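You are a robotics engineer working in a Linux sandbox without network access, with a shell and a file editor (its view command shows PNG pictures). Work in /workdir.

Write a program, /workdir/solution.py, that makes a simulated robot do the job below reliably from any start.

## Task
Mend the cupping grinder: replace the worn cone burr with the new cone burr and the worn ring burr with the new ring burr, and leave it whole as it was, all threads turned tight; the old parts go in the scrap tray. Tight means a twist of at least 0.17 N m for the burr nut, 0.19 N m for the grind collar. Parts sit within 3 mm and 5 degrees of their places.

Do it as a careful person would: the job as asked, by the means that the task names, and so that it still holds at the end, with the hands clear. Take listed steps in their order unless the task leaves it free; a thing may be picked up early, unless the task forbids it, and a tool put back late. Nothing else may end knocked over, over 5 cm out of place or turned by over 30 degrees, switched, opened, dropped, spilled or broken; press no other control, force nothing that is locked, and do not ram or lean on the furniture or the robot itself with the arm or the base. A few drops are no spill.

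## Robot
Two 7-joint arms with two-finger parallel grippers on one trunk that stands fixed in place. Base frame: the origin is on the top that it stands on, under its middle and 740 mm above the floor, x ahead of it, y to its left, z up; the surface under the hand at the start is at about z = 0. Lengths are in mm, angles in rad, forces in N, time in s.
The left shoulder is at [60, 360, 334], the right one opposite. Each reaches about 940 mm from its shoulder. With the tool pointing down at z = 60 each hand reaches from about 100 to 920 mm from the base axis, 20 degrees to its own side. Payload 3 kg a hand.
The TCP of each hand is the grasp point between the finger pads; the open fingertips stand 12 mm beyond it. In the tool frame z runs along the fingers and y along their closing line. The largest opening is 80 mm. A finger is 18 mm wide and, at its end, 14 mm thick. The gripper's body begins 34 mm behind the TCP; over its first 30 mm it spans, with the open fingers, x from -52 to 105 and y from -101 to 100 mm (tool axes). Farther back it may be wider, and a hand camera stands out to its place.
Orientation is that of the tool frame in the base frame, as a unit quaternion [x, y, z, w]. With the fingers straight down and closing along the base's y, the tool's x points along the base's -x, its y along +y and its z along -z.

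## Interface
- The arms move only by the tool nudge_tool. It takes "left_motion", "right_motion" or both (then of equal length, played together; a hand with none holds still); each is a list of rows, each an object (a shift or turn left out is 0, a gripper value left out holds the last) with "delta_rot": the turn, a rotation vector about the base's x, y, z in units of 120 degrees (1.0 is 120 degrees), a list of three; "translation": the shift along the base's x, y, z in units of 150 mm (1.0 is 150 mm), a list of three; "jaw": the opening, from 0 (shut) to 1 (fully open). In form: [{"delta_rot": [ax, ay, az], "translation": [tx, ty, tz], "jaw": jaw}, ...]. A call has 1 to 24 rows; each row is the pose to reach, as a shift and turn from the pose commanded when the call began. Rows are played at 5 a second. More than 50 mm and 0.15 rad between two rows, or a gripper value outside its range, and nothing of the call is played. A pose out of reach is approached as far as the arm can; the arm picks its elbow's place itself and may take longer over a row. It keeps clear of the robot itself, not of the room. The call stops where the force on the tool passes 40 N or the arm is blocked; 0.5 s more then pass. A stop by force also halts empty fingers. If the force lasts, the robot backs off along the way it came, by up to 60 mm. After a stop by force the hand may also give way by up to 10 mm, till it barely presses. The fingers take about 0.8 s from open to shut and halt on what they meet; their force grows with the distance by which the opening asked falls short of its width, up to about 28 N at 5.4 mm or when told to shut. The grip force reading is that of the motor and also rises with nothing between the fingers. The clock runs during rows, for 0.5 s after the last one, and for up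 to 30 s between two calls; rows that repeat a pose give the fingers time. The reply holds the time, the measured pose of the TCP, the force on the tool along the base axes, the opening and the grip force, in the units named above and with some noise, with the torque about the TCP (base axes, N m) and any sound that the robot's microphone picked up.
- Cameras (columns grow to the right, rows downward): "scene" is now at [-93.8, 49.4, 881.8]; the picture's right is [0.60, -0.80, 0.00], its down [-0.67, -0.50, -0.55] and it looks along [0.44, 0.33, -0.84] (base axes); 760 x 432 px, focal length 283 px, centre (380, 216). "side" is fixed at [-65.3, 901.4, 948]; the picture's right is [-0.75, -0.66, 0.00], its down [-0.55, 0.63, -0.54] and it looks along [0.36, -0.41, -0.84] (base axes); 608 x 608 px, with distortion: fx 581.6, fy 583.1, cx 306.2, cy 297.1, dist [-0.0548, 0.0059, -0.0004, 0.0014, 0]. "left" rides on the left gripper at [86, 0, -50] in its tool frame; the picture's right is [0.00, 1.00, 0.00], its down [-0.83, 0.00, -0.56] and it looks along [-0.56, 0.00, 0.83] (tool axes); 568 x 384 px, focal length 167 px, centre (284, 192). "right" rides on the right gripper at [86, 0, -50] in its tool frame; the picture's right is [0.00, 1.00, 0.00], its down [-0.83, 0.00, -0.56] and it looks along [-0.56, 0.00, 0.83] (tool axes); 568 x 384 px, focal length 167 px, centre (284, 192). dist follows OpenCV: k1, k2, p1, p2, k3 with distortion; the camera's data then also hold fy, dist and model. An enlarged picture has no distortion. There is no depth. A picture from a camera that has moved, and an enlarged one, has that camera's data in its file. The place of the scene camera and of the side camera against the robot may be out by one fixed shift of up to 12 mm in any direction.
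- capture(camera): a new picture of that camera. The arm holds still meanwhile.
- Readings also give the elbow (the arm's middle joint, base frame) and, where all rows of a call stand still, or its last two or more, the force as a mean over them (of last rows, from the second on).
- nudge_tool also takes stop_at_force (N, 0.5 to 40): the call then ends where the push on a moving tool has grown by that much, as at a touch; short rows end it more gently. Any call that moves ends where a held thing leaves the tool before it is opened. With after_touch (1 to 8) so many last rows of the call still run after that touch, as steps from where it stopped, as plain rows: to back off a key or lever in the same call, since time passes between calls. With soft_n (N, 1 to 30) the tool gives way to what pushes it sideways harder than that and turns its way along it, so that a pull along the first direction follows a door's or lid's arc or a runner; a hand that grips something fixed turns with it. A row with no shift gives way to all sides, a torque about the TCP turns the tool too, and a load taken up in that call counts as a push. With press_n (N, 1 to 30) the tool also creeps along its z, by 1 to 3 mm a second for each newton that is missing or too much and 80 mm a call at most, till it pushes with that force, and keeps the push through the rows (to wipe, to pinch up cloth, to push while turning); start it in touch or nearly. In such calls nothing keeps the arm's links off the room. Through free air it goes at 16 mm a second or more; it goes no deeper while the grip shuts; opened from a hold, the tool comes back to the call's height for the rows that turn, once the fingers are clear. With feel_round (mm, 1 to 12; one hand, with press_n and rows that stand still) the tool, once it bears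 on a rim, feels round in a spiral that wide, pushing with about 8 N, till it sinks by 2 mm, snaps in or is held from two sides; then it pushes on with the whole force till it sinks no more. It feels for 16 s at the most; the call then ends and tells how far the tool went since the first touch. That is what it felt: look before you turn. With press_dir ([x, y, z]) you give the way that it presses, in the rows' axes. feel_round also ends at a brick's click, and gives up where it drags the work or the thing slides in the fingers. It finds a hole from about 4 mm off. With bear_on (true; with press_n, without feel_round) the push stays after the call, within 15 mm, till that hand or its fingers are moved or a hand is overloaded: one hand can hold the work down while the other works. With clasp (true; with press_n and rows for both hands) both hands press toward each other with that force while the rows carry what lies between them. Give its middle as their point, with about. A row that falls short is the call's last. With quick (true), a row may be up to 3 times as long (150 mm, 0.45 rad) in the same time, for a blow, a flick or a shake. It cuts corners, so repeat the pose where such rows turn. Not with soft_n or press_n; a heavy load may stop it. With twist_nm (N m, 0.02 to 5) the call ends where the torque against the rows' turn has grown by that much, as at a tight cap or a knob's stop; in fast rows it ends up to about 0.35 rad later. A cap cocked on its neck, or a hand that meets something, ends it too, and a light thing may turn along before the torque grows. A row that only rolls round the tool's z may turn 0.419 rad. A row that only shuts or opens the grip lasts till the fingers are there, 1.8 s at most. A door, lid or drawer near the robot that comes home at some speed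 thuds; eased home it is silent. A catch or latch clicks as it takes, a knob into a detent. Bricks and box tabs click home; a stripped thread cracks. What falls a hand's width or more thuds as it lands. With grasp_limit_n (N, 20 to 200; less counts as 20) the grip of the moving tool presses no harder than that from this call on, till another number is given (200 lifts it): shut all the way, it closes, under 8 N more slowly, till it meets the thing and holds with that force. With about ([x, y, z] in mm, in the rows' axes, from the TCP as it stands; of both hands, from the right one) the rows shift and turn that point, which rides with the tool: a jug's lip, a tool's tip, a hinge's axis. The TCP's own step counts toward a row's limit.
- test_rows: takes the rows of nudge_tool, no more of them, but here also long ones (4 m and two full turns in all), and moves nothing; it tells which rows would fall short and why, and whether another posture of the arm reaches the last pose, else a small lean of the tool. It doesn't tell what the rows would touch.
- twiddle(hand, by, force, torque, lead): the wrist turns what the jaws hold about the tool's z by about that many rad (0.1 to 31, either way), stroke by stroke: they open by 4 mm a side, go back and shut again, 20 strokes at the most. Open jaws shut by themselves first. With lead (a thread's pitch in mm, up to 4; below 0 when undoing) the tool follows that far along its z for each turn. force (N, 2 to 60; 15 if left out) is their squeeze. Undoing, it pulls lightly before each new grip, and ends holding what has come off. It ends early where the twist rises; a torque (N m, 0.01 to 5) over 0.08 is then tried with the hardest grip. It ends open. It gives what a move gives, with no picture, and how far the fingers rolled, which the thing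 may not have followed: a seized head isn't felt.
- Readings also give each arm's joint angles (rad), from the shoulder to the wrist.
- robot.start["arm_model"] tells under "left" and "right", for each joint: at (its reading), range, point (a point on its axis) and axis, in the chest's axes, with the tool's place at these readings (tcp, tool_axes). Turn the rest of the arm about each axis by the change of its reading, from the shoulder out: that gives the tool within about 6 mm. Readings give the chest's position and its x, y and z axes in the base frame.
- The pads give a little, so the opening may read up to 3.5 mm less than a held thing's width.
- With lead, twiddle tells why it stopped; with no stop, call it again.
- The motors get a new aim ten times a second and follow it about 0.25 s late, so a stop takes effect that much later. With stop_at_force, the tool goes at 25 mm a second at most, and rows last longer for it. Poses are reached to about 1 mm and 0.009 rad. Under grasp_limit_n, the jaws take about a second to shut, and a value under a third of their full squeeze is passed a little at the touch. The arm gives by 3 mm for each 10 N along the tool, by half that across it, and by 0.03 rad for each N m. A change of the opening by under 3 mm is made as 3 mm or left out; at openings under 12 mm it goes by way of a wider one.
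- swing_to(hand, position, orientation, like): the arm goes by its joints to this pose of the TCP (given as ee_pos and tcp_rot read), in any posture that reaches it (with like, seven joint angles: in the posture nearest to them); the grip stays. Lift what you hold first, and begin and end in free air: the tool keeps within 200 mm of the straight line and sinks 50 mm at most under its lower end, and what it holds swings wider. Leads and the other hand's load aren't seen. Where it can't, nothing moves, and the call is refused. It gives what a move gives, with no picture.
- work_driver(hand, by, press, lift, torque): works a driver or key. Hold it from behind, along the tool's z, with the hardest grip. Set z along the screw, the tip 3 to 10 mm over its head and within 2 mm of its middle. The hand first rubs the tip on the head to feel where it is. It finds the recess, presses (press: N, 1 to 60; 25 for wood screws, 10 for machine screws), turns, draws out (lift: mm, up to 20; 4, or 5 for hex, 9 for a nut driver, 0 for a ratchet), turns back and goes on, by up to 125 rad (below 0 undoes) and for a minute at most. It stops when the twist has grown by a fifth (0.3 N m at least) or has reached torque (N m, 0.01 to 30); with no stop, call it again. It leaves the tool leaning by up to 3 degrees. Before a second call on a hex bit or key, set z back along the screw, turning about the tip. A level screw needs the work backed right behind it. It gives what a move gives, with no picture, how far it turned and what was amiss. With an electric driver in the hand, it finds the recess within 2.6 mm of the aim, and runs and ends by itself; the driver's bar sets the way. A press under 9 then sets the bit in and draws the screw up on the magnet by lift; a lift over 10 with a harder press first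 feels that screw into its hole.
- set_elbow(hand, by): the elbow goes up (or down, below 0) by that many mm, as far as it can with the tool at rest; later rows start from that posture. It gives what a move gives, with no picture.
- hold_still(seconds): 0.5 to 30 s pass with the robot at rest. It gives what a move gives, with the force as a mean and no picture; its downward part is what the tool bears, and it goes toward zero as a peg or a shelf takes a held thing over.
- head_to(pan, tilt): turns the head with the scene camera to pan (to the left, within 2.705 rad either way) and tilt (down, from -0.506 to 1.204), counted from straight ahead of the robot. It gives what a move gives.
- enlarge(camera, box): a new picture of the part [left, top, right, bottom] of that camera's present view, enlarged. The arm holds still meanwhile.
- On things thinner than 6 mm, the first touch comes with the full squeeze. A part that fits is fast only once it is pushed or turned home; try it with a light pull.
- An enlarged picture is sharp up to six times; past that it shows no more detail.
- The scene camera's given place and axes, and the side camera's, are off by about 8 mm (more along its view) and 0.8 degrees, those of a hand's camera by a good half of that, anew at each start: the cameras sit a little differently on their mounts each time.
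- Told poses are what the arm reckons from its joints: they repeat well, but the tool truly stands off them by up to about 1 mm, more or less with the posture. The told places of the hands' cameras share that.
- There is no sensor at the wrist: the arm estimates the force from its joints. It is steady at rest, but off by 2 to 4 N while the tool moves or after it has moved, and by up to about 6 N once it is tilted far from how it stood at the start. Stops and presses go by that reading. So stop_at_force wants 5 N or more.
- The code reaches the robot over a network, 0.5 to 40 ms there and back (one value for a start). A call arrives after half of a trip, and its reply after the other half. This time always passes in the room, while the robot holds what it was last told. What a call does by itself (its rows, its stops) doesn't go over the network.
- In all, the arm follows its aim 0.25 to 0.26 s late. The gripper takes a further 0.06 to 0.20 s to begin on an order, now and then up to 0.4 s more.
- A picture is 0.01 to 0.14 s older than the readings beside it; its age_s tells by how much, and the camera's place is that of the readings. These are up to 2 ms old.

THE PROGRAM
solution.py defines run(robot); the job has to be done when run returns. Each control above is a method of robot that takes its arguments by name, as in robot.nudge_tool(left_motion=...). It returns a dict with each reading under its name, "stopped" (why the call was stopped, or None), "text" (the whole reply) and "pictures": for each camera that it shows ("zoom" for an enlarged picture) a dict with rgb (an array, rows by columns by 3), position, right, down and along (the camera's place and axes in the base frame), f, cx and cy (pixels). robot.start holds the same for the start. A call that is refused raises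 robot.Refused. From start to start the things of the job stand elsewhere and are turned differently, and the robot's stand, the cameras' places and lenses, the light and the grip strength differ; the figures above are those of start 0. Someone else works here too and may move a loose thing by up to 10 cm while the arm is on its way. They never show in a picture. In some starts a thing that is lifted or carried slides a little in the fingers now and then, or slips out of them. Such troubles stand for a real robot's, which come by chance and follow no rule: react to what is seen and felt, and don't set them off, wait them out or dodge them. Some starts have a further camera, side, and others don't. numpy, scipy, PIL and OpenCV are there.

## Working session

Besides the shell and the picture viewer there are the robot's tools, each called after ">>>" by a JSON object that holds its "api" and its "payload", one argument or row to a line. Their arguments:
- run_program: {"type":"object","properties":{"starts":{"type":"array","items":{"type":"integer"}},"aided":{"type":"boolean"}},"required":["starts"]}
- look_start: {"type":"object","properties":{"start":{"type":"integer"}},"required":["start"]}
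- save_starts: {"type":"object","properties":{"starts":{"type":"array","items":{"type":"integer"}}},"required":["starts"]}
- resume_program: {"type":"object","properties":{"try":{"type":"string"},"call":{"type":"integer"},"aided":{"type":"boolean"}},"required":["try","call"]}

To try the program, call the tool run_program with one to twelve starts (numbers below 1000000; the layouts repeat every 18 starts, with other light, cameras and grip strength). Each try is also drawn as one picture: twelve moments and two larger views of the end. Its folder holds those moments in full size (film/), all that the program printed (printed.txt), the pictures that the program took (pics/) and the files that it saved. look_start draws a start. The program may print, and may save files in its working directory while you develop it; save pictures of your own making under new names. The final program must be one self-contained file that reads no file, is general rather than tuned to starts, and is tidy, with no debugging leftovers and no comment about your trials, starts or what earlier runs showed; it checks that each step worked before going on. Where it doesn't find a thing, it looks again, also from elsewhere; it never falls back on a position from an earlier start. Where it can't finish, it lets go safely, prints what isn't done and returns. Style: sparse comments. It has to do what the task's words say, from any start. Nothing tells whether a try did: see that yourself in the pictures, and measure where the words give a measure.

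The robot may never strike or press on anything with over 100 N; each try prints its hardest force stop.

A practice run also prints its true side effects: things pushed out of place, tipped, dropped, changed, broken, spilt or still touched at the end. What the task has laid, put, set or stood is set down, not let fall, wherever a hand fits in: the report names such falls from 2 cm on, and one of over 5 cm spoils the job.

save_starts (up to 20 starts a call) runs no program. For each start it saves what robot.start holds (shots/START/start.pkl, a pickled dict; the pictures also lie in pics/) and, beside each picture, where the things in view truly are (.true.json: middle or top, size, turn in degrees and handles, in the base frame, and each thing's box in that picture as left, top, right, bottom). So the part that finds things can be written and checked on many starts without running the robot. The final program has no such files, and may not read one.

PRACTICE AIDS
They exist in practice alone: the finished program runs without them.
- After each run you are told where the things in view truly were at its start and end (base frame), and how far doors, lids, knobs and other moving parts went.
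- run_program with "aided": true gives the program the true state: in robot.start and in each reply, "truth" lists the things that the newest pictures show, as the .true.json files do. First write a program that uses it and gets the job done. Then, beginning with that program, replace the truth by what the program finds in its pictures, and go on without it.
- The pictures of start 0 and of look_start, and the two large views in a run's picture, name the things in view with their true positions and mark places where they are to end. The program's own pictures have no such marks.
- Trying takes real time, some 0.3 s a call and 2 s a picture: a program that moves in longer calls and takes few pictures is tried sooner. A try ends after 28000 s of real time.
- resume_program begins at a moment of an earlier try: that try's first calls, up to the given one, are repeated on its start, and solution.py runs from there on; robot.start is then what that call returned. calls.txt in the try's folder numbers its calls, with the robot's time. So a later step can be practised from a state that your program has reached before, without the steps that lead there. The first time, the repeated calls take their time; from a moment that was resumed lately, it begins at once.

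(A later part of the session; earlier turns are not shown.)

```bash
cd /workdir; cat src/d_kin.py src/e_arm.py
```

```text
# ---------------------------------------------------------------- arm model

def two_turns(w1, w2, u, v, sign):
    """Angles a, b with spin(w1, a) spin(w2, b) u = v for square axes; NaN where there are none."""
    a, b = dot(v, w1), dot(u, w2)
    rest = dot(u, u) - a * a - b * b
    mid = np.outer(a, w1) + np.outer(b, w2) + np.outer(sign * np.sqrt(np.where(rest < 0, np.nan, rest)), np.cross(w1, w2))
    return angle_about(w1, mid, v), angle_about(w2, u, mid)


# Balls (x, y, z, radius) that cover the hand and its drive, in the tool frame.
HAND = np.array([(0, y, z, 24) for y in (-80, -48, -16, 16, 48, 80) for z in (-55, -90)]
                + [(-34, 0, -56, 21), (-34, 0, -85, 21), (93, 0, -66, 23), (55, 0, -90, 15), (0, 68, -130, 25), (0, -68, -130, 25),
                   (0, 0, -135, 45), (0, 0, -190, 45), (0, 0, -245, 46)], float)
NEAR, LINKS = 7, 15     # counts of balls up to the elbow and up to the wrist


class Chain:
    def __init__(self, model, chest):
        self.rest = np.array(model["at"], float)
        self.low, self.high = np.array(model["range"], float).T
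        self.points = np.array(model["point"], float) + chest
        self.axes = unit(np.array(model["axis"], float))
        self.tcp = np.array(model["tcp"], float) + chest
        self.tool = Rotation.from_matrix(np.transpose(model["tool_axes"])).as_matrix()
        self.shoulder = self.points[0]

    def forward(self, q):
        """Joint points, joint axes, TCP and tool frame for an array of postures."""
        q = np.atleast_2d(q)
        rot, shift = np.tile(np.eye(3), (len(q), 1, 1)), np.zeros((len(q), 3))
        points, axes = [], []
        for point, axis, angle in zip(self.points, self.axes, (q - self.rest).T):
            points.append(rot @ point + shift)
            axes.append(rot @ axis)
            rot = rot @ spin(axis, angle)
            shift = points[-1] - rot @ point
        return np.array(points), np.array(axes), rot @ self.tcp + shift, rot @ self.tool

    def inverse(self, position, rot, samples=120):
        """Postures that reach the pose, sampled along the last joint."""
        axes, points = self.axes, self.points
        whole = rot @ self.tool.T
        d7 = np.linspace(self.low[6], self.high[6], samples) - self.rest[6]
        upto6 = whole @ spin(axes[6], -d7)
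        reach = position + whole @ (points[6] - self.tcp) + upto6 @ (points[5] - points[6]) - points[0]
        lower, upper = points[5] - points[3], points[0] - points[3]
        cosine = (lower @ lower + upper @ upper - dot(reach, reach)) / (2 * norm(lower) * norm(upper))
        bend = angle_about(axes[3], lower, upper)
        d4 = bend - np.sign(bend) * np.arccos(np.clip(cosine, -1, 1))
        elbow = spin(axes[3], d4)
        found = []
        for wrist_side in (1, -1):
            d5, d6 = two_turns(axes[4], axes[5], -np.einsum("ni,nij->nj", reach, upto6), upper @ elbow - lower, wrist_side)
            good = np.isfinite(d5) & (abs(cosine) < 1)
            d5, d6 = np.nan_to_num([d5, d6])
            upto3 = upto6 @ (elbow @ spin(axes[4], d5) @ spin(axes[5], d6)).transpose(0, 2, 1)
            for shoulder_side in (1, -1):
                d1, d2 = np.nan_to_num(two_turns(axes[0], axes[1], axes[2], upto3 @ axes[2], shoulder_side))
                third = (spin(axes[0], d1) @ spin(axes[1], d2)).transpose(0, 2, 1) @ upto3
                d3 = angle_about(axes[2], axes[3], third @ axes[3])
                found.append(np.column_stack([d1, d2, d3, d4, d5, d6, d7])[good] + self.rest)
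        middle = (self.low + self.high) / 2
        q = wrap(np.concatenate(found) - middle) + middle
        return q[self.margin(q) > 0.025]

    def margin(self, q):
        return np.minimum(q - self.low, self.high - q).min(-1)

    def nearest(self, position, rot, like):
        q = self.inverse(position, rot, 240)
        return q[(norm(q - like) + 4 * np.maximum(0.15 - self.margin(q), 0)).argmin()] if len(q) else None

    def strain(self, q):
        """How awkward postures are: joints near their ends, the elbow out to the side."""
        points = self.forward(q)[0] - self.shoulder
        aside = abs(dot(points[3], unit(np.cross(points[4], UP))))
        return 6 * np.maximum(0.4 - self.margin(q), 0) + (aside / 250) ** 2 + np.maximum(150 - points[3][:, 2], 0) / 100

    def balls(self, q, extra=np.zeros((0, 4))):
        """Centres (postures x balls x 3) and radii of balls that cover the arm."""
        points, axes, tcp, rot = self.forward(q)
        shoulder, elbow, wrist = points[0], points[3], points[4]
        fore = axes[4] * dot(elbow - wrist, axes[4])[:, None]
        links = ([(shoulder + side * 72 * axes[1], 58) for side in (1, -1)]
                 + [(shoulder + share * (points[2] - shoulder), 60) for share in (0.3, 0.55, 0.8)]
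                 + [(elbow + side * 55 * axes[3], 60) for side in (1, -1)]
                 + [(wrist + share * fore, 58) for share in (0.85, 0.65, 0.5)]
                 + [(wrist + share * fore + 78 * axes[5], 50) for share in (0.4, 0.2, 0.0)]
                 + [(wrist, 52), ((wrist + points[6]) / 2 - 45 * rot[..., 2], 48)])
        tool = np.concatenate([HAND, extra])
        centres = np.concatenate([np.stack([c for c, _ in links], 1), tcp[:, None] + tool[:, :3] @ rot.transpose(0, 2, 1)], 1)
        return centres, np.concatenate([[r for _, r in links], tool[:, 3]])


def solid(middle, half=(0, 0, 0), rot=np.eye(3), disc=0.0, ball=0.0):
    """An obstacle: a box, widened by a disc in its own plane and then by a ball."""
    return np.concatenate([middle, half, np.ravel(rot), [disc, ball]])


def column(place, radius, top, bottom=0.0):
    return solid(at_height(place, (top + bottom) / 2), (0, 0, (top - bottom) / 2), disc=radius)


def distances(points, solids):
    """From each point to the nearest solid."""
    least = np.full(points.shape[:-1], np.inf)
    for each in solids:
        out = np.maximum(abs((points - each[:3]) @ each[6:15].reshape(3, 3)) - each[3:6], 0)
        flat = np.maximum(np.hypot(out[..., 0], out[..., 1]) - each[15], 0)
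        least = np.minimum(least, np.hypot(flat, out[..., 2]) - each[16])
    return least


# ---------------------------------------------------------------- arms

class Arm:
    def __init__(self, room, name):
        self.room, self.name = room, name
        self.chain = Chain(room.readings["arm_model"][name], np.array(room.readings["chest position"]))
        self.base = at_height(self.chain.shoulder, 0)
        self.stand = [column(self.base, 75, 270), column(self.base, 88, 70), solid(self.base + [-77, 0, 8], (77, 97, 8)),
                      solid(self.base + [-70, 0, 70], (75, 72, 70), ball=10)]
        fold = 0.3 if name == "right" else 0.0
        self.parked = np.array([2.0 * np.sign(self.base[1] * self.chain.axes[0, 2]), -0.25 - fold, 0, 1.95 + fold, 0, 1.44, -0.8])
        wide = View(room.readings["pictures"][name])
        self.lens = wide.moved(self.rot.T, -self.rot.T @ self.position)
        self.mount = self.axis = None   # how its camera sits, and where it has the grinder's axis
        self.part = self.held = None    # what the hand holds, and its pose in the tool frame
        self.failed = []                # poses that it could not get to

    def read(self, key):
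        return np.array(self.room.readings[f"{self.name}_{key}"], float)

    position = property(lambda self: self.read("ee_pos"))
    rot = property(lambda self: Rotation.from_quat(self.read("tcp_rot")).as_matrix())
    joints = property(lambda self: self.read("joint angles"))
    opening = property(lambda self: float(self.read("opening")))
    twist = property(lambda self: self.read("torque")[2])
    camera = property(lambda self: self.lens.moved(self.rot, self.position))
    carried = property(lambda self: self.held.moved(self.rot, self.position))

    def look(self, point, radius):
        picture = self.room.enlarge(self.name, self.camera, point, radius)
        return View(picture, self.mount, (self.position, self.rot, self.opening))

    def act(self, control, **arguments):
        """Tells whether the move was stopped."""
        stopped = self.room.call(control, **arguments)["stopped"]
        if stopped and self.part and "left the tool" in stopped:
            raise Dropped(self.part.name + " slipped")
        return bool(stopped)

    # ---- short moves

    def play(self, steps, opening=None, **options):
        """Play (shift, turn) steps; tells whether the call was stopped."""
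        rows = [{"translation": list(shift / 150), "delta_rot": list(turn * 3 / TURN)} for shift, turn in steps]
        if opening is not None:
            rows = [{**row, "jaw": min(opening / 80, 1.0)} for row in rows]
        return self.act("nudge_tool", **{f"{self.name}_motion": rows}, **options)

    def move(self, shift, turn=np.zeros(3), step=30, settle=0, **options):
        count = int(np.clip(np.ceil(max(norm(shift) / step, norm(turn) / 0.12)), 1, 24 - settle))
        shares = np.minimum(np.arange(1, count + settle + 1) / count, 1)
        return self.play([(share * shift, share * turn) for share in shares], **options)

    def roll(self, angle, pitch=0.0, step=0.41, about=None, **options):
        """Turn about the upright through about, rising as a thread of that pitch does."""
        arm = np.zeros(3) if about is None else self.position - about
        angles = np.linspace(0, angle, int(np.clip(np.ceil(abs(angle) / step), 1, 24)) + 1)[1:]
        return self.play([(spin(UP, a) @ arm - arm + UP * pitch * a / TURN, a * UP) for a in angles], **options)

    def roll_left(self, way):
        """How far the wrist can still roll; way is 1 for anticlockwise, -1 for clockwise."""
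        q = self.joints
        rising = way * self.chain.forward(q)[1][6, 0, 2] > 0
        return (self.chain.high[6] - q[6] if rising else q[6] - self.chain.low[6]) - 0.3

    def grip(self, opening):
        self.play([(np.zeros(3), np.zeros(3))] * 2, opening)

    def reach(self, position, rot=None, within=0.6):
        """Go straight to the pose and correct what is missing."""
        rot = self.rot if rot is None else rot
        for _ in range(4):
            shift, turn = position - self.position, turn_of(rot @ self.rot.T)
            if norm(shift) < within and norm(turn) < within / 50:
                return
            if self.move(shift, turn):
                raise Trouble(f"the {self.name} hand met something")
        if norm(position - self.position) > within + 3:
            raise OutOfReach(f"the {self.name} hand fell short")

    def sink(self, z, step=2.0, force=6):
        """Go down to z or till something is touched; tells whether it was."""
        return self.move((z - self.position[2]) * UP, step=step, stop_at_force=force)

    # ---- long moves

    def load(self, opening):
        """Balls that cover the fingers and what they hold, in the tool frame."""
        balls = [(0, side * (opening / 2 + out), z, radius)
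                 for side in (1, -1) for out, z, radius in ((6, 0, 10), (14, -20, 14))]
        if self.part:
            middle = self.held.foot + self.held.axis * self.part.height / 2
            balls.append((*middle, np.hypot(self.part.radius, self.part.height / 2)))
        return np.array(balls, float)

    def links(self, q, margin=0.0):
        centres, radii = self.chain.balls(q)
        return [solid(centre, ball=radius + margin) for centre, radius in zip(centres[0], radii)]

    def clearance(self, q, solids, extra):
        """The gap round each ball of the arm, for each posture."""
        centres, radii = self.chain.balls(q, extra)
        gap = distances(centres, solids)
        gap[:, NEAR:] = np.minimum(gap[:, NEAR:], distances(centres[:, NEAR:], self.stand))
        own = norm(centres[:, LINKS:, None] - centres[:, None, :NEAR]) - radii[:NEAR]
        gap[:, LINKS:] = np.minimum(gap[:, LINKS:], own.min(-1))
        return gap - radii

    def postures(self, options, solids, opening, rise):
        """For (position, frame, cost) options: (cost, posture higher by rise, option), best first."""
        ranked, fingers = [], self.load(opening)[:4]
        options = [(position, rot, cost + sum(3 for place, frame in self.failed if norm(place - position) < 30
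                                              and norm(turn_of(frame @ rot.T)) < 0.28)) for position, rot, cost in options]
        for option in sorted(options, key=lambda each: each[2]):
            position, rot, cost = option
            if len(ranked) > 3 and cost > ranked[3][0]:
                break
            q = self.chain.inverse(position, rot)
            cost = cost + self.chain.strain(q) + 0.15 * norm(q - self.joints)
            q, cost = q[np.argsort(cost)[:40]], np.sort(cost)[:40]
            gap = self.clearance(q, solids, fingers)
            cost = cost + (np.maximum(1 - gap / 25, 0) ** 3).sum(1) * 2 + np.where(gap.min(1) > 1, 0, np.inf)
            for index in np.argsort(cost)[:min(3, np.isfinite(cost).sum())]:
                above = self.chain.nearest(position + rise * UP, rot, q[index])
                if (above is not None and norm(above - q[index]) < 0.8
                        and self.clearance(np.linspace(q[index], above, 4), solids, fingers).min() > 1):
                    ranked.append((cost[index] + self.chain.strain(above[None])[0] / 2, above, option))
                    ranked.sort(key=lambda entry: entry[0])
                    break
        return ranked

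    def waypoints(self, ends):
        """Postures above the two ends of a move and between them."""
        _, _, places, rots = self.chain.forward(ends)
        nodes = [self.chain.nearest(at_height(place, z), rot, q) for q, place, rot in zip(ends, places, rots)
                 for z in (place[2] + 50, place[2] + 120, 330, 430) if z > place[2]]
        between = np.linspace(*ends, 4)
        for q, place, rot in zip(between, *self.chain.forward(between)[2:]):
            out = unit(at_height(place - self.base, 0))
            nodes += [self.chain.nearest(self.base + far * out + z * UP, tool_down(yaw_of(rot)), q)
                      for far, z in ((340, 400), (450, 400), (400, 520))]
            nodes += [q - lift * np.eye(7)[1] for lift in (0.25, 0.5)]
        return [q for q in nodes if q is not None]

    def route(self, goal, solids, gap, scatter):
        """Postures that lead to goal and keep that gap, or None; scatter adds so many chance ones to choose from."""
        ends, extra = np.array([self.joints, goal]), self.load(self.opening)
        need = np.minimum(self.clearance(ends, solids, extra).min(0) - 2, gap)
        lowest = np.minimum(self.chain.balls(ends, extra)[0][..., 2].min(0) - 5, 110 + gap)

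        def free(q):
            return ((self.clearance(q, solids, extra) > need) & (self.chain.balls(q, extra)[0][..., 2] > lowest)).all(1)

        chance = np.linspace(*ends, scatter) + self.room.rng.normal(0, 0.35, (scatter, 7))
        nodes = np.array([*ends, *(q for q in [*self.waypoints(ends), *chance] if self.chain.margin(q) > 0.025)])
        nodes = nodes[free(nodes)]
        lengths = norm(nodes[:, None] - nodes) + 0.6 + np.maximum(self.chain.forward(nodes)[3][:, 2, 2] + 1, 0) * 20
        passed = set()
        while True:
            total, before = dijkstra(lengths, indices=0, return_predecessors=True)
            if np.isinf(total[1]):
                return None
            path = [1]
            while path[0]:
                path.insert(0, before[path[0]])
            for a, b in set(zip(path, path[1:])) - passed:
                q = np.linspace(nodes[a], nodes[b], int(abs(nodes[a] - nodes[b]).max() / 0.03) + 5)
                if not free(q).all():
                    lengths[a, b] = lengths[b, a] = 0
                    break
                passed.add((a, b))
            else:
                return nodes[path[1:]]

    def swing(self, goal, splits=2):
        """Go by the joints, in pieces that keep the tool near a straight line; what is refused goes by rows."""
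        start = self.joints
        _, _, places, rots = self.chain.forward(np.linspace(start, goal, 21))
        if (norm(places - np.linspace(places[0], places[-1], 21)).max() < 130
                and places[:, 2].min() > places[[0, -1], 2].min() - 30):
            try:
                stopped = self.act("swing_to", hand=self.name, position=list(places[-1]), like=list(goal),
                                   orientation=list(Rotation.from_matrix(rots[-1]).as_quat()))
            except OutOfReach:
                splits -= 1
            else:
                if stopped:
                    raise Trouble(f"the {self.name} arm met something")
                return
        if splits >= 0:
            self.swing((start + goal) / 2, splits)
            self.swing(goal, splits)
        else:
            self.glide(places, rots)

    def glide(self, places, rots):
        """Take the tool through the poses, leaving out what can be."""
        rows = max(norm(np.diff(places, axis=0)).max() / 40, norm(turn_of(rots[1:] @ rots[:-1].transpose(0, 2, 1))).max() / 0.12)
        picked = sorted(range(len(places) - 1, 0, -int(np.clip(1 / rows, 1, 10))))
        if self.play([(places[k] - places[0], turn_of(rots[k] @ rots[0].T)) for k in picked]):
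            raise Trouble(f"the {self.name} hand met something")
        if norm(self.position - places[-1]) > 15:
            raise OutOfReach(f"the {self.name} hand fell short")

    def follow(self, goal):
        for gap, scatter in ((20, 0), (10, 20), (4, 60)):
            path = self.route(goal, self.room.obstacles(self), gap, scatter)
            if path is not None:
                for q in path:
                    self.swing(q)
                return
        raise OutOfReach(f"the {self.name} arm has no way there")

    def travel(self, options, rise=0.0, opening=None, at_grinder=False, apart=None):
        """Go to a point above the best of the options and give that option."""
        opening = self.opening if opening is None else opening
        for _, q, option in self.postures(options, self.room.obstacles(self, at_grinder, apart), opening, rise)[:4]:
            with suppress(OutOfReach):
                self.follow(q)
                return option
            self.failed.append(option[:2])
        raise OutOfReach(f"the {self.name} arm cannot get there")

    def park(self):
        if abs(self.joints - self.parked).max() > 0.05:
            self.follow(self.parked)
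```

```bash
cd /workdir; cat src/f_room.py dev/aid.py
```

```text
# ---------------------------------------------------------------- the room

TABLE = solid((0, 0, -50), (2000, 2000, 50))
SIDE_WALL = solid((0, -1060, 1000), (2000, 200, 1000))
MAST = [solid((15, 0, 50), (85, 60, 50)), solid((-50, 0, 435), (0, 0, 440), spin(heading(np.pi / 2), -0.115), disc=35),
        solid((-90, 0, 890), ball=120)]


class Room:
    """The robot with its latest readings, and what is known of the things round it."""

    def __init__(self, robot):
        self.robot, self.readings = robot, dict(robot.start)
        self.arms = [Arm(self, name) for name in ("left", "right")]
        self.active = None
        self.rng = np.random.default_rng(0)
        self.axis = self.leaflet = self.tray = self.slots = None
        self.poses = {}     # of the parts that stand somewhere
        self.clutter = None

    def call(self, control, **arguments):
        try:
            reply = getattr(self.robot, control)(**arguments)
        except self.robot.Refused as refusal:
            raise OutOfReach(f"{control} was refused: {refusal}") from refusal
        self.readings.update(reply)
        return reply

    def enlarge(self, name, camera, point, radius):
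        half = np.clip(radius * camera.scale(point) / camera.size[1], 1 / 12, 0.5) * camera.size
        middle = np.clip(camera.project(point) + 0.5, half, camera.size - half)
        box = np.clip([middle - half, middle + half], 0, camera.size)
        return self.call("enlarge", camera=name, box=box.ravel().tolist())["pictures"]["zoom"]

    def use(self, arm):
        """Let arm work, with the other one out of its way."""
        if self.active not in (None, arm):
            self.active.park()
        self.active = arm

    def on_grinder(self, pose):
        return pose.foot[2] > 100 and norm((pose.foot - self.axis)[:2]) < 30

    def things(self, at_grinder=False, apart=None):
        """Solids for all that stands on the table, but for what the hand is to work at."""
        if self.axis is None:
            return [solid((660, 0, 150), (450, 1000, 150))]
        solids = [solid(self.axis, (0, 0, 102), disc=37, ball=14), solid(self.axis, (72, 58, 10)),
                  solid(self.axis + [-65, 0, 65], (25, 16, 35))]
        if not at_grinder:
            solids.append(column(self.axis, 25, 163))
        for part, pose in self.poses.items():
            if part is not apart and not (at_grinder and self.on_grinder(pose)):
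                solids.append(solid(pose.foot + pose.axis * part.height / 2, (0, 0, part.height / 2), pose.frame, part.radius))
        if self.tray:
            middle, along = self.tray
            frame = Pose(middle, UP, along).frame
            for wall in np.array([(1, 0), (-1, 0), (0, 1), (0, -1)]):
                solids.append(solid(middle + frame @ [*(wall * (TRAY_SIZE / 2 - 2)), TRAY_RIM / 2],
                                    [*np.where(wall, 2, TRAY_SIZE / 2), TRAY_RIM / 2], frame))
        front, back = self.leaflet or (self.axis + [85, 0, 0], heading(0.0))
        frame = Pose(front, UP, back).frame @ spin(heading(np.pi / 2), LEAFLET_LEAN)
        solids.append(solid(front + frame @ [90, 0, LEAFLET_HEIGHT / 2],
                            (90, LEAFLET_WIDTH / (2 if self.leaflet else 1), LEAFLET_HEIGHT / 2), frame))
        return solids + [solid((front[0] + 400, 0, 1000), (200, 2000, 1000))]

    def obstacles(self, arm, at_grinder=False, apart=None):
        """Solids for all that the arm may hit; the other arm counts as parked if it is the one at work."""
        other = next(each for each in self.arms if each is not arm)
        links = other.links(other.parked if other is self.active else other.joints, 24)
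        return [TABLE, SIDE_WALL, *MAST, *other.stand, *links, *self.things(at_grinder, apart)]

    def furniture(self):
        return [*MAST, *self.arms[0].stand, *self.arms[1].stand, *self.things()]

    def cells(self, centre, radius, step):
        """Free points of the table round centre, nearest first."""
        ticks = np.arange(-(radius // step), radius // step + 1) * step
        cells = at_height(centre, 0) + np.stack(np.meshgrid(ticks, ticks, [0.0]), -1).reshape(-1, 3)
        cells = cells[np.argsort(norm(cells - centre))]
        free = distances(cells + 12 * UP, self.furniture()) > 2
        return cells[free & (norm((cells - centre)[:, :2]) < radius) & (cells[:, 0] > -40) & (cells[:, 0] < self.axis[0] + 190)]

    def in_sight(self, camera, cells, solids):
        """Which cells the camera sees from not too far aside, with nothing in between."""
        good = camera.shows(cells, 15) & (angle_between(unit(camera.eye - cells), UP) < 0.8)
        rays = cells[good, None] + np.linspace(0.08, 1, 20)[:, None] * (camera.eye - cells[good])[:, None]
        good[good] = distances(rays, solids).min(1, initial=np.inf) > 6
        return good

    def oversee(self, cells):
        """Take a hand to where its camera sees the first of the cells and many others."""
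        options, solids = [], self.furniture()
        for yaw in np.arange(8) * TURN / 8 + self.rng.uniform(0, TURN):
            for ahead in (-70, 40, 160):
                position, rot = at_height(cells[0] - ahead * heading(yaw), 360), tool_down(yaw)
                seen = self.in_sight(self.active.lens.moved(rot, position), cells[:150], solids)
                if seen[0]:
                    options.append((position, rot, -4 * seen.mean()))
        for arm in sorted(self.arms, key=lambda each: each is not self.active):
            if arm.postures(options, self.obstacles(arm), arm.opening, 0):
                self.use(arm)
                arm.travel(options)
                return

    def sweep(self, centre, radius):
        """Views that together show the table round centre, each with the spot it aims at."""
        def seen_now():
            return self.in_sight(self.active.camera, cells, self.furniture() + self.active.links(self.active.joints)[:LINKS])

        cells = self.cells(centre, radius, 30)
        while len(cells):
            seen = seen_now() if self.active.position[2] > 300 else np.zeros(len(cells), bool)
            if not seen[0] and seen.sum() < 12:
                with suppress(OutOfReach):
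                    self.oversee(cells)
                seen = seen_now()
                hidden = ~seen & (norm(cells - cells[0]) < 50)
                cells, seen = cells[~hidden], seen[~hidden]
            if seen.any():
                near = seen & (norm(cells - cells[seen][0]) < 230)
                spot = cells[near].mean(0)
                view = self.active.look(spot, 170)
                yield view, spot
                done = seen & view.shows(cells, 35)
                done[np.flatnonzero(seen)[norm(cells[seen] - spot).argmin()]] = True
                cells = cells[~done]

    def note_clutter(self, view):
        """Keep the points of the table that the view, taken with the arms parked, does not show to be bare."""
        cells = self.cells(self.axis, 520, 10)
        solids = self.things() + [each for arm in self.arms for each in arm.stand + arm.links(arm.parked)]
        self.clutter = KDTree(cells[~self.in_sight(view, cells, solids) | is_rough(view, cells)])

    def free_spot(self, part, arms, shun):
        """A bare place for the part that the arms reach well."""
        spots = self.cells(self.axis, 400, 20)
        solids = self.furniture() + [column(place, 30, 30) for place in shun]
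        if self.tray:
            solids.append(column(self.tray[0], 45, 20))
        gap = np.min([distances(spots + z * UP, solids) for z in (8, 60)] + [self.clutter.query(spots)[0] + 15], 0) - part.radius
        cost = (np.maximum(95 - gap, 0) / 30) ** 2 + np.maximum(35 - gap, 0) + norm(spots - self.axis) / 150
        for arm in self.arms:
            away = norm(spots - arm.base)
            cost += (np.maximum(abs(away - 520) - 170 if arm in arms else 270 - away, 0) / 20) ** 2
        return spots[np.argmin(cost + np.maximum(140 - spots[:, 0], 0))]
import pickle, time, traceback
np.set_printoptions(precision=2, suppress=True, linewidth=200)
OVERRIDE = True
import builtins
LOG = open('log.txt', 'w', buffering=1)
def print(*a): builtins.print(*a, file=LOG)
D = dict(n=0, truth=[], rec=[], known={}, t0=time.time())
PARTS = {p.name: p for p in TAKE_OFF + PUT_ON}
def f1(v): return '[' + ' '.join('%.1f' % x for x in v) + ']'
def f2(v): return '[' + ' '.join('%.2f' % x for x in v) + ']'
_call = Room.call
def call(self, control, **a):
    D['n'] += 1; D['room'] = self
    try: r = _call(self, control, **a)
    except Trouble as e:
        D['n'] -= 1
        if control == 'swing_to':
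            arm = [x for x in self.arms if x.name == a['hand']][0]; q = np.linspace(arm.joints, a['like'], 11)
            c = arm.clearance(q, self.obstacles(arm), arm.load(arm.opening))
            print(f"  #{D['n']} REFUSED {arm.name[0]} {f1(arm.position)}->{f1(a['position'])} q={f2(q[0])}->{f2(q[-1])} gap={c.min(1).astype(int).tolist()} ball={c.argmin(1).tolist()} {arm.part and arm.part.name}")
        else: print(f"  #{D['n']} REFUSED {e}")
        raise
    if 'pictures' in r and r['pictures']:
        D['truth'] = r.get('truth') or []; D['k'] = D.get('k', 0) + 1
        for t in D['truth']: D['known'][t['name']] = t
    if control in ('nudge_tool', 'swing_to'):
        h = a.get('hand') or ('left' if 'left_motion' in a else 'right'); arm = [x for x in self.arms if x.name == h][0]
        extra = [l for l in r['text'].split('\n') if l and not l.startswith(('left_', 'right_', 'chest', 'head pan', 'time', 'left joints', 'right joints', 'stopped in', 'stops so far'))]
        if control == 'swing_to': what = 'swing e=' + f1(arm.position - a['position']) + ' dq=%.2f' % abs(arm.joints - a['like']).max()
        else:
            rows = a[h + '_motion']; x = rows[-1]
            what = f"n{len(rows)} d={f1(np.array(x['translation'])*150)} rz={x['delta_rot'][2]*TURN/3:.2f}" + (f" jaw={x['jaw']*80:.0f}" if 'jaw' in x else '') + ''.join(f' {k}={v}' for k, v in a.items() if 'motion' not in k)
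        print(f"  #{D['n']} t={r['time']:.0f} {h[0]} {what} p={f1(arm.position)} yaw={yaw_of(arm.rot):.2f} tilt={angle_between(arm.rot[:,2],-UP):.3f} F={f1(arm.read('contact_force'))} Tz={arm.twist:.2f} o={arm.opening} m={arm.chain.margin(arm.joints):.2f}",
              'STOP ' + r['stopped'][:90] if r['stopped'] else '', ' | '.join(extra)[:200])
    return r
Room.call = call
_init = View.__init__
def init(self, picture, mount=None, hand=None):
    _init(self, picture, mount, hand); self.n, self.k, self.truth, self.mount = D['n'], D.get('k'), D['truth'], mount
    self.cam = D['room'].active.name if hand is not None else 'scene'
View.__init__ = init
def tr(view, name): return next((t for t in view.truth if t['name'] == name), None)
def rec(kind, view, **k): D['rec'].append(dict(kind=kind, n=view.n, pic=view.k, cam=view.cam, hand=view.hand, mount=view.mount, truth=view.truth, known=dict(D['known']), **k))
def pd(p): return (p.foot.copy(), p.axis.copy(), p.lug.copy())
def say(t): return 'not listed' if t is None else f"{t['centre']} yaw={t['yaw']} tilt={t['tilt']}"
_up = find_upright
def find_upright(view, part, foot, half, *a, **k):
    r = _up(view, part, foot, half, *a, **k); t = tr(view, part.name)
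    rec('upright', view, part=part.name, foot=foot.copy(), half=half, a=a, k=k)
    T = at_height(t['centre'], t['centre'][2] - part.height / 2) if t else None
    if r or t: print(f"  V{view.n} {part.name} half={half} got={f1(r.foot) if r else None} truth={say(t)} err={f1(r.foot - T) if r and t else ''}")
    if not OVERRIDE or D.get('cal'): 
        if r or not OVERRIDE: return r
    if t is None: return None if half > 50 else r
    if abs(T - foot)[:2].max() < half and t['tilt'] < 8 and view.shows(T + part.face * UP, 10):
        return r if r and norm((r.foot - T)[:2]) < 1.2 else Pose(at_height(T, foot[2]))
_lugs = find_lugs
def find_lugs(view, part, pose):
    r = _lugs(view, part, pose); t = tr(view, part.name); rec('lugs', view, part=part.name, pose=pd(pose))
    print(f"  V{view.n} lugs {np.degrees(np.arctan2(r[0].lug[1], r[0].lug[0])) % 180:.0f} k={r[1]:.1f} truth={t and t['yaw'] % 180}")
    return (Pose(pose.foot, pose.axis, heading(np.radians(t['yaw']))), 9) if OVERRIDE and t else r
_held = find_held
def find_held(view, part, pose):
    r = _held(view, part, pose); t = tr(view, part.name); rec('held', view, part=part.name, pose=pd(pose)); R = view.hand[1]
    mid = lambda p: p.foot + p.axis * part.height / 2
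    off = (t['centre'] - mid(pose)) if t else np.zeros(3)
    print(f"  V{view.n} held {part.name} moved={f1((mid(r[0]) - mid(pose)) @ R)} tilt={np.degrees(r[0].tilt):.1f} (was {np.degrees(pose.tilt):.1f}) s={r[1]:.2f} truth moved={f1(off @ R)} {say(t)} lug={np.degrees(np.arctan2(pose.lug[1], pose.lug[0])):.0f}")
    if OVERRIDE: return (pose.moved(np.eye(3), off) if norm(off) > 1.8 else pose), 1
    return r
_slots = find_slots
def find_slots(view, axis):
    r = _slots(view, axis); rec('slots', view, axis=axis); print(f"  V{view.n} slots", r)
    return heading(np.pi / 2) if OVERRIDE else r
_tray = find_tray
def find_tray(view, near, half):
    r = _tray(view, near, half); t = tr(view, 'scrap tray'); rec('tray', view, near=near, half=half)
    if r or t: print(f"  V{view.n} tray", r and (f1(r[0]), round(np.degrees(np.arctan2(r[1][1], r[1][0]))) % 180), t and (t['top'], t['yaw'] % 180))
    if OVERRIDE: return (at_height(t['top'], 0), heading(np.radians(t['yaw']))) if t and view.shows(np.array(t['top']), 30) else None
    return r
_leaf = find_leaflet
def find_leaflet(view, axis):
    r = _leaf(view, axis); t = D['known'].get('grinder leaflet'); rec('leaflet', view, axis=axis)
    print(f"  V{view.n} leaflet", r and (f1(r[0] + 96.5 * r[1]), round(np.degrees(np.arctan2(r[1][1], r[1][0]))) - 90), say(t))
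    return r
_mount = solve_mount
def solve_mount(views, part, pose):
    r = _mount(views, part, pose); t = D['known'].get(part.name)
    print(f"  MOUNT {f2(r[0] * [1, 1, 1, 100, 100, 100])} at={f2(r[1].foot)} truth={say(t)} err={r[2]:.2f} views={[v.n for v, _ in views]}")
    D['rec'].append(dict(kind='mount', ns=[v.n for v, _ in views], part=part.name, mount=r[0], cam=views[0][0].cam, known=dict(D['known'])))
    if OVERRIDE and norm((r[1].foot - t['centre'])[:2]) > 1.2: return r[0], Pose(at_height(t['centre'], pose.foot[2])), r[2]
    return r
def traced(name):
    f = getattr(Job, name)
    def g(self, *a, **k):
        print(f"{name} {[getattr(x, 'name', None) or (f1(x) if isinstance(x, np.ndarray) else '') for x in a]} #{D['n']} real={time.time() - D['t0']:.0f} cpu={time.process_time():.0f}")
        D['cal'] = name == 'calibrate'
        try: return f(self, *a, **k)
        finally: D['cal'] = False
    setattr(Job, name, g)
for _n in ('calibrate', 'search', 'take', 'set_down', 'insert', 'screw_on', 'unscrew', 'remove', 'scrap', 'install', 'recover'): traced(_n)
_persist = Job.persist
def persist(self, step, part):
    r = self.room; k = len(D.setdefault('states', []))
    D['states'].append(dict(n=D['n'], step=step.__name__, part=part.name, start={a: b for a, b in r.robot.start.items()} if not k else None, known=dict(D['known']),
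        arms=[(a.mount, a.axis) for a in r.arms], active=r.active.name, room=(r.axis, r.leaflet, r.tray, r.slots, r.clutter.data), poses={p.name: pd(x) for p, x in r.poses.items()}))
    return _persist(self, step, part)
Job.persist = persist
RESUME = None
def resumed(robot):
    S = pickle.load(open(f'/workdir/runs/{RESUME[0]}/states.pkl', 'rb')); k = [s['n'] for s in S].index(RESUME[1]); s = S[k]
    class First: start = S[0]['start']
    job = Job(First); r = job.room; r.robot = robot; D['room'] = r; D['n'] = s['n']; D['known'] = s['known']; r.call('hold_still', seconds=0.5)
    for a, (a.mount, a.axis) in zip(r.arms, s['arms']):
        if a.mount is not None: a.lens.remount(a.mount)
        if a.name == s['active']: r.active = a
    r.axis, r.leaflet, r.tray, r.slots, c = s['room']; r.clutter = KDTree(c); r.poses = {PARTS[n]: Pose(*x) for n, x in s['poses'].items()}
    steps = [(job.scrap if p.colour == 'rust' else job.remove, p) for p in TAKE_OFF] + [(job.install, p) for p in PUT_ON]
    for step, part in steps[k:RESUME[2]]: job.persist(step, part)
_slips = Job.slips; _resists = Job.resists
def watched(f):
    def g(arm):
        r = f(arm); arm.room.call('capture', camera=arm.name); print('  ', f.__name__, r, say(D['known'].get(arm.part.name))); return r
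    return staticmethod(g)
Job.slips = watched(_slips); Job.resists = watched(_resists)
_run = run
def run(robot):
    try: (resumed if RESUME else _run)(robot); builtins.print('FINISHED', D['n'], 'real', round(time.time() - D['t0']))
    except Exception as e:
        print('TRACE', ' > '.join(f'{x.name}:{x.lineno}' for x in traceback.extract_tb(e.__traceback__))); builtins.print('FAILED', D['n'], repr(e))
    pickle.dump(D['rec'], open('rec.pkl', 'wb')); pickle.dump(D.get('states'), open('states.pkl', 'wb'))
```

```bash
cd /workdir; cat src/c_vision.py
```

```text
# ---------------------------------------------------------------- vision

class View:
    """A picture with its camera; hand is (position, frame, opening) if fingers show in it."""

    def __init__(self, picture, mount=None, hand=None):
        self.image = cv2.GaussianBlur(picture["rgb"].astype(np.float32), (0, 0), 1.0)
        self.f, self.centre = picture["f"], np.array([picture["cx"], picture["cy"]]) - 0.5
        self.size = np.array(self.image.shape[1::-1])
        axes = np.column_stack([picture[key] for key in ("right", "down", "along")])
        self.told = np.array(picture["position"], float), Rotation.from_matrix(axes).as_matrix()
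        self.hand = hand
        self.remount(np.zeros(6) if mount is None else mount)

    def remount(self, mount):
        position, axes = self.told
        self.eye = position + axes @ mount[:3]
        self.axes = axes @ Rotation.from_rotvec(mount[3:]).as_matrix()

    def moved(self, rot, shift):
        view = copy.copy(self)
        view.eye, view.axes = rot @ self.eye + shift, rot @ self.axes
        view.told = rot @ self.told[0] + shift, rot @ self.told[1]
        return view

    def project(self, points):
        local = (points - self.eye) @ self.axes
        return local[..., :2] / np.maximum(local[..., 2:], 1.0) * self.f + self.centre

    def scale(self, point):
        return self.f / max((point - self.eye) @ self.axes[:, 2], 1.0)

    def shows(self, points, border=2):
        pixel = self.project(points)
        return ((pixel > border) & (pixel < self.size - 1 - border)).all(-1)

    def colours(self, pixel):
        grid = np.clip(pixel, -9, 9999).astype(np.float32).reshape(len(pixel), -1, 2)
        found = cv2.remap(self.image, grid, None, cv2.INTER_LINEAR, borderValue=(np.nan,) * 3)
        return found.reshape(pixel.shape[:-1] + (3,))

    def from_above(self, middle, half, step):
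        """The picture laid onto the level plane through middle, and the point of each pixel."""
        x, y = (np.arange(-h, h + step, step) for h in np.broadcast_to(half, 2))
        points = middle + np.stack(np.meshgrid(x, y, [0.0], indexing="ij"), -1)[:, :, 0]
        return self.colours(self.project(points)), points

    def behind_fingers(self, points):
        if self.hand is None:
            return np.zeros(len(points), bool)
        position, rot, opening = self.hand
        start, eye = (points - position) @ rot, (self.eye - position) @ rot
        ray = start[:, None] + np.linspace(0, 0.6, 40)[:, None] * (eye - start)[:, None]
        x, y, z = abs(ray[..., 0]), abs(ray[..., 1]) - opening / 2, ray[..., 2]
        pad = (x < 10) & (z < 13) & (z > -7) & (y > -0.6) & (y < 16)
        stem = (x < 12) & (z <= -7) & (y > 4) & (y < 27)
        return (pad | stem | ((x < 22) & (z < -33))).any(1)

    def edges(self, points, tangents, reach):
        """The edge next to each point, within reach pixels: its pixel, normal and whether it is clear."""
        pixel = self.project(points)
        along = unit(self.project(points + 0.05 * tangents) - pixel)
        normal = along[:, ::-1] * [1, -1]
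        steps = np.arange(-np.ceil(reach) - 2, np.ceil(reach) + 2.1, 0.5)
        line = pixel[:, None] + steps[:, None] * normal[:, None]
        strip = sum(self.colours(line + k * along[:, None]) for k in (-2, 0, 2)) / 3
        slope = np.nan_to_num(norm(strip[:, 2:] - strip[:, :-2]))
        left, mid, right = slope[:, :-2], slope[:, 1:-1], slope[:, 2:]
        offset = steps[2:-2] + 0.25 * (right - left) / np.maximum(2 * mid - left - right, 1e-6)
        floor = np.clip(2.5 * np.percentile(slope, 25), 1.2, 3.0)
        merit = ((mid >= left) & (mid > right) & (mid > floor)) * np.sqrt(mid) * np.exp(-(steps[2:-2] / reach) ** 2)
        best = np.arange(len(points)), merit.argmax(1)
        clear = merit[best] > 0
        return pixel + (offset[best] * clear)[:, None] * normal, normal, clear


def visible(view, part, pose, points, tangents):
    """Those of the part's own points that the camera sees, in the base frame."""
    frame = pose.frame
    eye = (view.eye - pose.foot) @ frame
    steps = np.geomspace(0.8, 2 * part.radius + part.height, 70)
    free = ~part.contains(points[:, None] + steps[:, None] * unit(eye - points)[:, None]).any(1)
    points, tangents = points[free] @ frame.T + pose.foot, tangents[free] @ frame.T
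    keep = view.shows(points, 4) & ~view.behind_fingers(points)
    return points[keep], tangents[keep]


def outline(view, part, pose):
    """Points and tangents along the part's rims and flanks."""
    points, tangents = [], []
    for radius, height in part.rims:
        round_ = np.linspace(0, TURN, int(28 + 2 * radius), endpoint=False)
        points.append(radius * heading(round_) + height * UP)
        tangents.append(heading(round_ + np.pi / 2))
    eye = (view.eye - pose.foot) @ pose.frame
    for (r0, z0), (r1, z1) in zip(part.profile, part.profile[1:]):
        cosine = (r0 + (r1 - r0) * (eye[2] - z0) / max(z1 - z0, 1e-6)) / max(norm(eye[:2]), 1e-6)
        if z1 - z0 > 5 and abs(cosine) < 0.95:
            share = np.linspace(0.1, 0.9, int(4 + (z1 - z0) / 2))[:, None]
            for out in heading(np.arctan2(eye[1], eye[0]) + np.array([1, -1]) * np.arccos(cosine)):
                low, high = r0 * out + z0 * UP, r1 * out + z1 * UP
                points.append(low + share * (high - low))
                tangents.append(np.tile(unit(high - low), (len(share), 1)))
    return visible(view, part, pose, np.concatenate(points), np.concatenate(tangents))


def support(view, points, tangents):
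    """The share of the points that lie on an edge."""
    if len(points) < 8:
        return 0.0
    slack = max(1.0, 0.3 * view.scale(points[0]))
    pixel, _, clear = view.edges(points, tangents, slack)
    return float(np.mean(clear * np.exp(-(norm(pixel - view.project(points)) / slack) ** 2)))


def fit(view, part, pose, doubt, frame=np.eye(3)):
    """Draw the outline onto the edges, within the doubt in shift and turn along frame. Gives pose and support."""
    doubt, gone = np.maximum(doubt, 1e-4), np.zeros(6)
    for reach in (1.6, 1.0, 0.6, 0.4):
        points, tangents = outline(view, part, pose)
        if len(points) < 20:
            return pose, 0.0
        middle = pose.foot + part.face * pose.axis
        reach = max(reach * view.scale(middle), 1.5)
        target, normal, clear = view.edges(points, tangents, reach)
        pixel = view.project(points)
        miss = dot(target - pixel, normal)
        moves = [*frame.T, *(np.cross(axis, points - middle) for axis in frame.T)]
        slope = np.column_stack([dot(view.project(points + 1e-3 * move) - pixel, normal) * 1e3 for move in moves])
        step = np.zeros(6)
        for spread in (1.0, 0.5, 0.25):
            weight = clear / (1 + ((miss - slope @ step) / (spread * reach)) ** 2) / 10
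            step = np.linalg.solve(slope.T * weight @ slope + np.diag(doubt ** -2), slope.T * weight @ miss - gone / doubt ** 2)
        gone += step
        rot = Rotation.from_rotvec(frame @ step[3:]).as_matrix()
        pose = pose.moved(rot, middle + frame @ step[:3] - rot @ middle)
    return pose, support(view, *outline(view, part, pose))


def faces(view, part, foot, half, count):
    """Places round foot where the circles of the upright part's face show best."""
    middle = foot + part.face * UP
    step = float(np.clip(1.2 / view.scale(middle), 0.4, 1.5))
    picture, points = view.from_above(middle, np.add(half, part.radius + 2), step)
    picture = np.sqrt(picture + 8)
    slope = cv2.Sobel(picture, cv2.CV_32F, 0, 1) + 1j * cv2.Sobel(picture, cv2.CV_32F, 1, 0)
    edge = np.nan_to_num((slope ** 2).sum(-1))
    edge /= abs(edge) + 2.0
    ticks = np.arange(-int(part.radius / step) - 2, int(part.radius / step) + 3) * step
    round_ = ticks[:, None] + 1j * ticks
    rings = sum(np.exp(-((abs(round_) - r) / step) ** 2) / r ** 0.5 for r, z in part.rims if z == part.face)
    kernel = rings * np.exp(2j * np.angle(round_)) / rings.sum()
    merit = sum(cv2.filter2D(np.float32(side(edge)), -1, np.float32(side(kernel)), borderType=cv2.BORDER_CONSTANT)
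                for side in (np.real, np.imag))
    peaks = (merit >= cv2.dilate(merit, np.ones((7, 7)))) & (merit > 0.12) & (abs(points - middle)[..., :2] <= half).all(-1)
    order = np.argsort(-merit[peaks])[:count]
    return points[peaks][order] - part.face * UP


def colour_of(view, part, pose):
    """The kind of colour of the part's face, judged against what lies round the part."""
    round_ = heading(np.linspace(0, TURN, 48)) @ pose.frame.T
    face = pose.foot + part.face * pose.axis + (part.rims[0][0] + part.rims[1][0]) / 2 * round_
    ground = np.concatenate([pose.foot + (part.radius + gap) * round_ for gap in (15, 30)])
    face, ground = (view.colours(view.project(points)) for points in (face, ground))
    if np.isnan(face).all() or np.isnan(ground).all():
        return None
    red, green, blue = (np.nanmedian(face, 0) + 4) / (np.nanmedian(ground, 0) + 4)
    if red > 2.0 * blue and green > 1.5 * blue:
        return "brass"
    if red > 1.25 * blue:
        return "amber" if part is HOPPER else "rust"
    return "black" if green < 0.62 else "steel"


def find_upright(view, part, foot, half, check_colour=True, calibrated=True, least=0.42):
    """The best match of the upright part within half of foot, or None."""
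    found = [fit(view, part, Pose(place), (2, 2, 0 if calibrated else 3, 0, 0, 0)) for place in faces(view, part, foot, half, 6)]
    for pose, merit in sorted(found, key=lambda match: -match[1]):
        if merit > least and (not check_colour or colour_of(view, part, pose) == part.colour):
            return pose
    return None


def find_lugs(view, part, pose):
    """The pose with the ring's lugs turned to where they show, and how clearly they do."""
    corners = np.array([(21.5, -3.5, 11), (25, -3.5, 11), (25, 3.5, 11), (21.5, 3.5, 11),
                        (25, -3.5, 5), (25, 3.5, 5), (25, 0, 2)], float)
    start, end = corners[[0, 1, 2, 1, 2, 4, 5]], corners[[1, 2, 3, 4, 5, 6, 6]]
    points = np.concatenate([start + share * (end - start) for share in (0.25, 0.5, 0.75)])
    tangents = np.tile(unit(end - start), (3, 1))
    points, tangents = (np.concatenate([v, v * [-1, -1, 1]]) for v in (points, tangents))
    turned = [Pose(pose.foot, pose.axis, pose.frame @ heading(a)) for a in np.radians(np.arange(180))]
    seen = [visible(view, part, each, points, tangents) for each in turned]
    merit = np.array([support(view, *each) * len(each[0]) for each in seen])
    merit = (merit + (np.roll(merit, 1) + np.roll(merit, -1)) / 2) / 2
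    best = int(merit.argmax())
    return turned[best], merit[best] / (np.roll(merit, -best)[8:-7].max() + 1)


def redness(picture):
    red, green, blue = np.moveaxis(np.nan_to_num(picture) + 10, -1, 0)
    return red ** 2 / (green * blue) * np.minimum(blue / green, 1) ** 2


def find_slots(view, axis):
    """The line of the red marks on the grinder's shoulder, which point at the slots."""
    picture, points = view.from_above(at_height(axis, 117), 42, 0.4)
    offset = (points - axis)[..., :2] @ [1, 1j]
    red = redness(picture)
    ring = (abs(offset) > 25) & (abs(offset) < 40) & ~np.isnan(picture[..., 0])
    marks = offset[ring & (red > 2.5 * np.median(red[ring]))]
    line = (marks ** 2).sum()
    if len(marks) < 60 or abs(line) < 0.9 * (abs(marks) ** 2).sum():
        return None
    return heading(np.angle(line) / 2)


def find_tray(view, near, half):
    """The middle of the red tray and the direction of its long side, or None."""
    step = 1.5
    picture, points = view.from_above(at_height(near, 0.7 * TRAY_RIM), half, step)
    red = redness(picture)
    mask = cv2.morphologyEx(np.uint8(red > 2.2 * np.percentile(red, 25)), cv2.MORPH_CLOSE, np.ones((5, 5)))
    for contour in cv2.findContours(mask, cv2.RETR_EXTERNAL, cv2.CHAIN_APPROX_NONE)[0]:
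        middle, sides, angle = cv2.minAreaRect(np.float32(points[contour[:, 0, 1], contour[:, 0, 0], :2]))
        filled = cv2.contourArea(contour) * step ** 2 / TRAY_SIZE.prod()
        if abs(np.sort(sides)[::-1] - TRAY_SIZE - 5).max() < 14 and filled > 0.7:
            return at_height(middle, 0), heading(np.radians(angle + 90 * (sides[1] > sides[0])))
    return None


def find_leaflet(view, axis):
    """The middle of the leaflet's foot edge and the way it leans back, or None."""
    share = np.linspace(0.03, 0.97, 24)
    rim = np.concatenate([np.column_stack(pair) for side in (0, 1)
                          for pair in ((share, 0 * share + side), (0 * share + side, share))])
    inward = (rim == 0) * 1.0 - (rim == 1)
    rim = (rim - [0.5, 0]) * [LEAFLET_WIDTH, LEAFLET_HEIGHT]
    best = np.array([axis[0] + 125, axis[1], 0.0])
    for span, gap in (((90, 180, 0.42), 16), ((18, 30, 0.08), 7), ((6, 8, 0.025), 3)):
        ticks = np.linspace(-1, 1, 15)
        tried = best + span * np.stack(np.meshgrid(ticks, ticks, ticks), -1).reshape(-1, 3)
        sheet = np.stack([heading(tried[:, 2] + np.pi / 2),
                          heading(tried[:, 2]) * np.sin(LEAFLET_LEAN) + UP * np.cos(LEAFLET_LEAN)], 1)
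        inside, outside = (view.colours(view.project((rim + way * inward) @ sheet + (tried * [1, 1, 0])[:, None])).sum(-1)
                           for way in (gap, -gap))
        merit = np.clip(np.nan_to_num(np.log((inside + 30) / (outside + 30))), -0.1, 0.25).mean(1)
        best = tried[merit.argmax()]
    return (at_height(best, 0), heading(best[2])) if merit.max() > 0.08 else None


def is_rough(view, cells):
    """For each point of the table, whether the view shows an edge or a pattern there."""
    around = cells[:, None] + 7 * heading(np.arange(8) * TURN / 8)
    level = np.log(view.colours(view.project(around)) + 10)
    return ~(np.ptp(level, axis=1).max(-1) < 0.16)


def find_held(view, part, pose):
    """The pose of the part between the fingers, which it may have slid in, and the support."""
    position, rot, _ = view.hand
    return fit(view, part, pose, (2, 0.5, 2, 0.01, 0.05, 0), rot)


def solve_mount(views, part, pose):
    """How the hand camera truly sits, from several views of one part; also the part's pose."""
    seen = [fit(view, part, first, (3, 3, 4, 0, 0, 0))[0] for view, first in views]
    state, doubt = np.zeros(8), np.array([3, 3, 3, 0.007, 0.007, 0.007, 30, 30])
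    for _ in range(2):
        pairs = []
        for (view, _), each in zip(views, seen):
            points, tangents = outline(view, part, each)
            pixel, normal, clear = view.edges(points, tangents, 2.5)
            pairs.append((view, points[clear] - each.foot, pixel[clear], normal[clear]))

        def misses(x):
            out = [x / doubt]
            for view, points, pixel, normal in pairs:
                view.remount(x[:6])
                out.append(dot(view.project(points + pose.foot + at_height(x[6:], 0)) - pixel, normal))
            return np.concatenate(out)

        state = least_squares(misses, state, x_scale=doubt, loss="soft_l1").x
        error = np.median(abs(misses(state)))
        found = Pose(pose.foot + at_height(state[6:], 0))
        seen = [fit(view, part, found, (1, 1, 1, 0, 0, 0))[0] for view, _ in views]
    return state[:6], found, error
```

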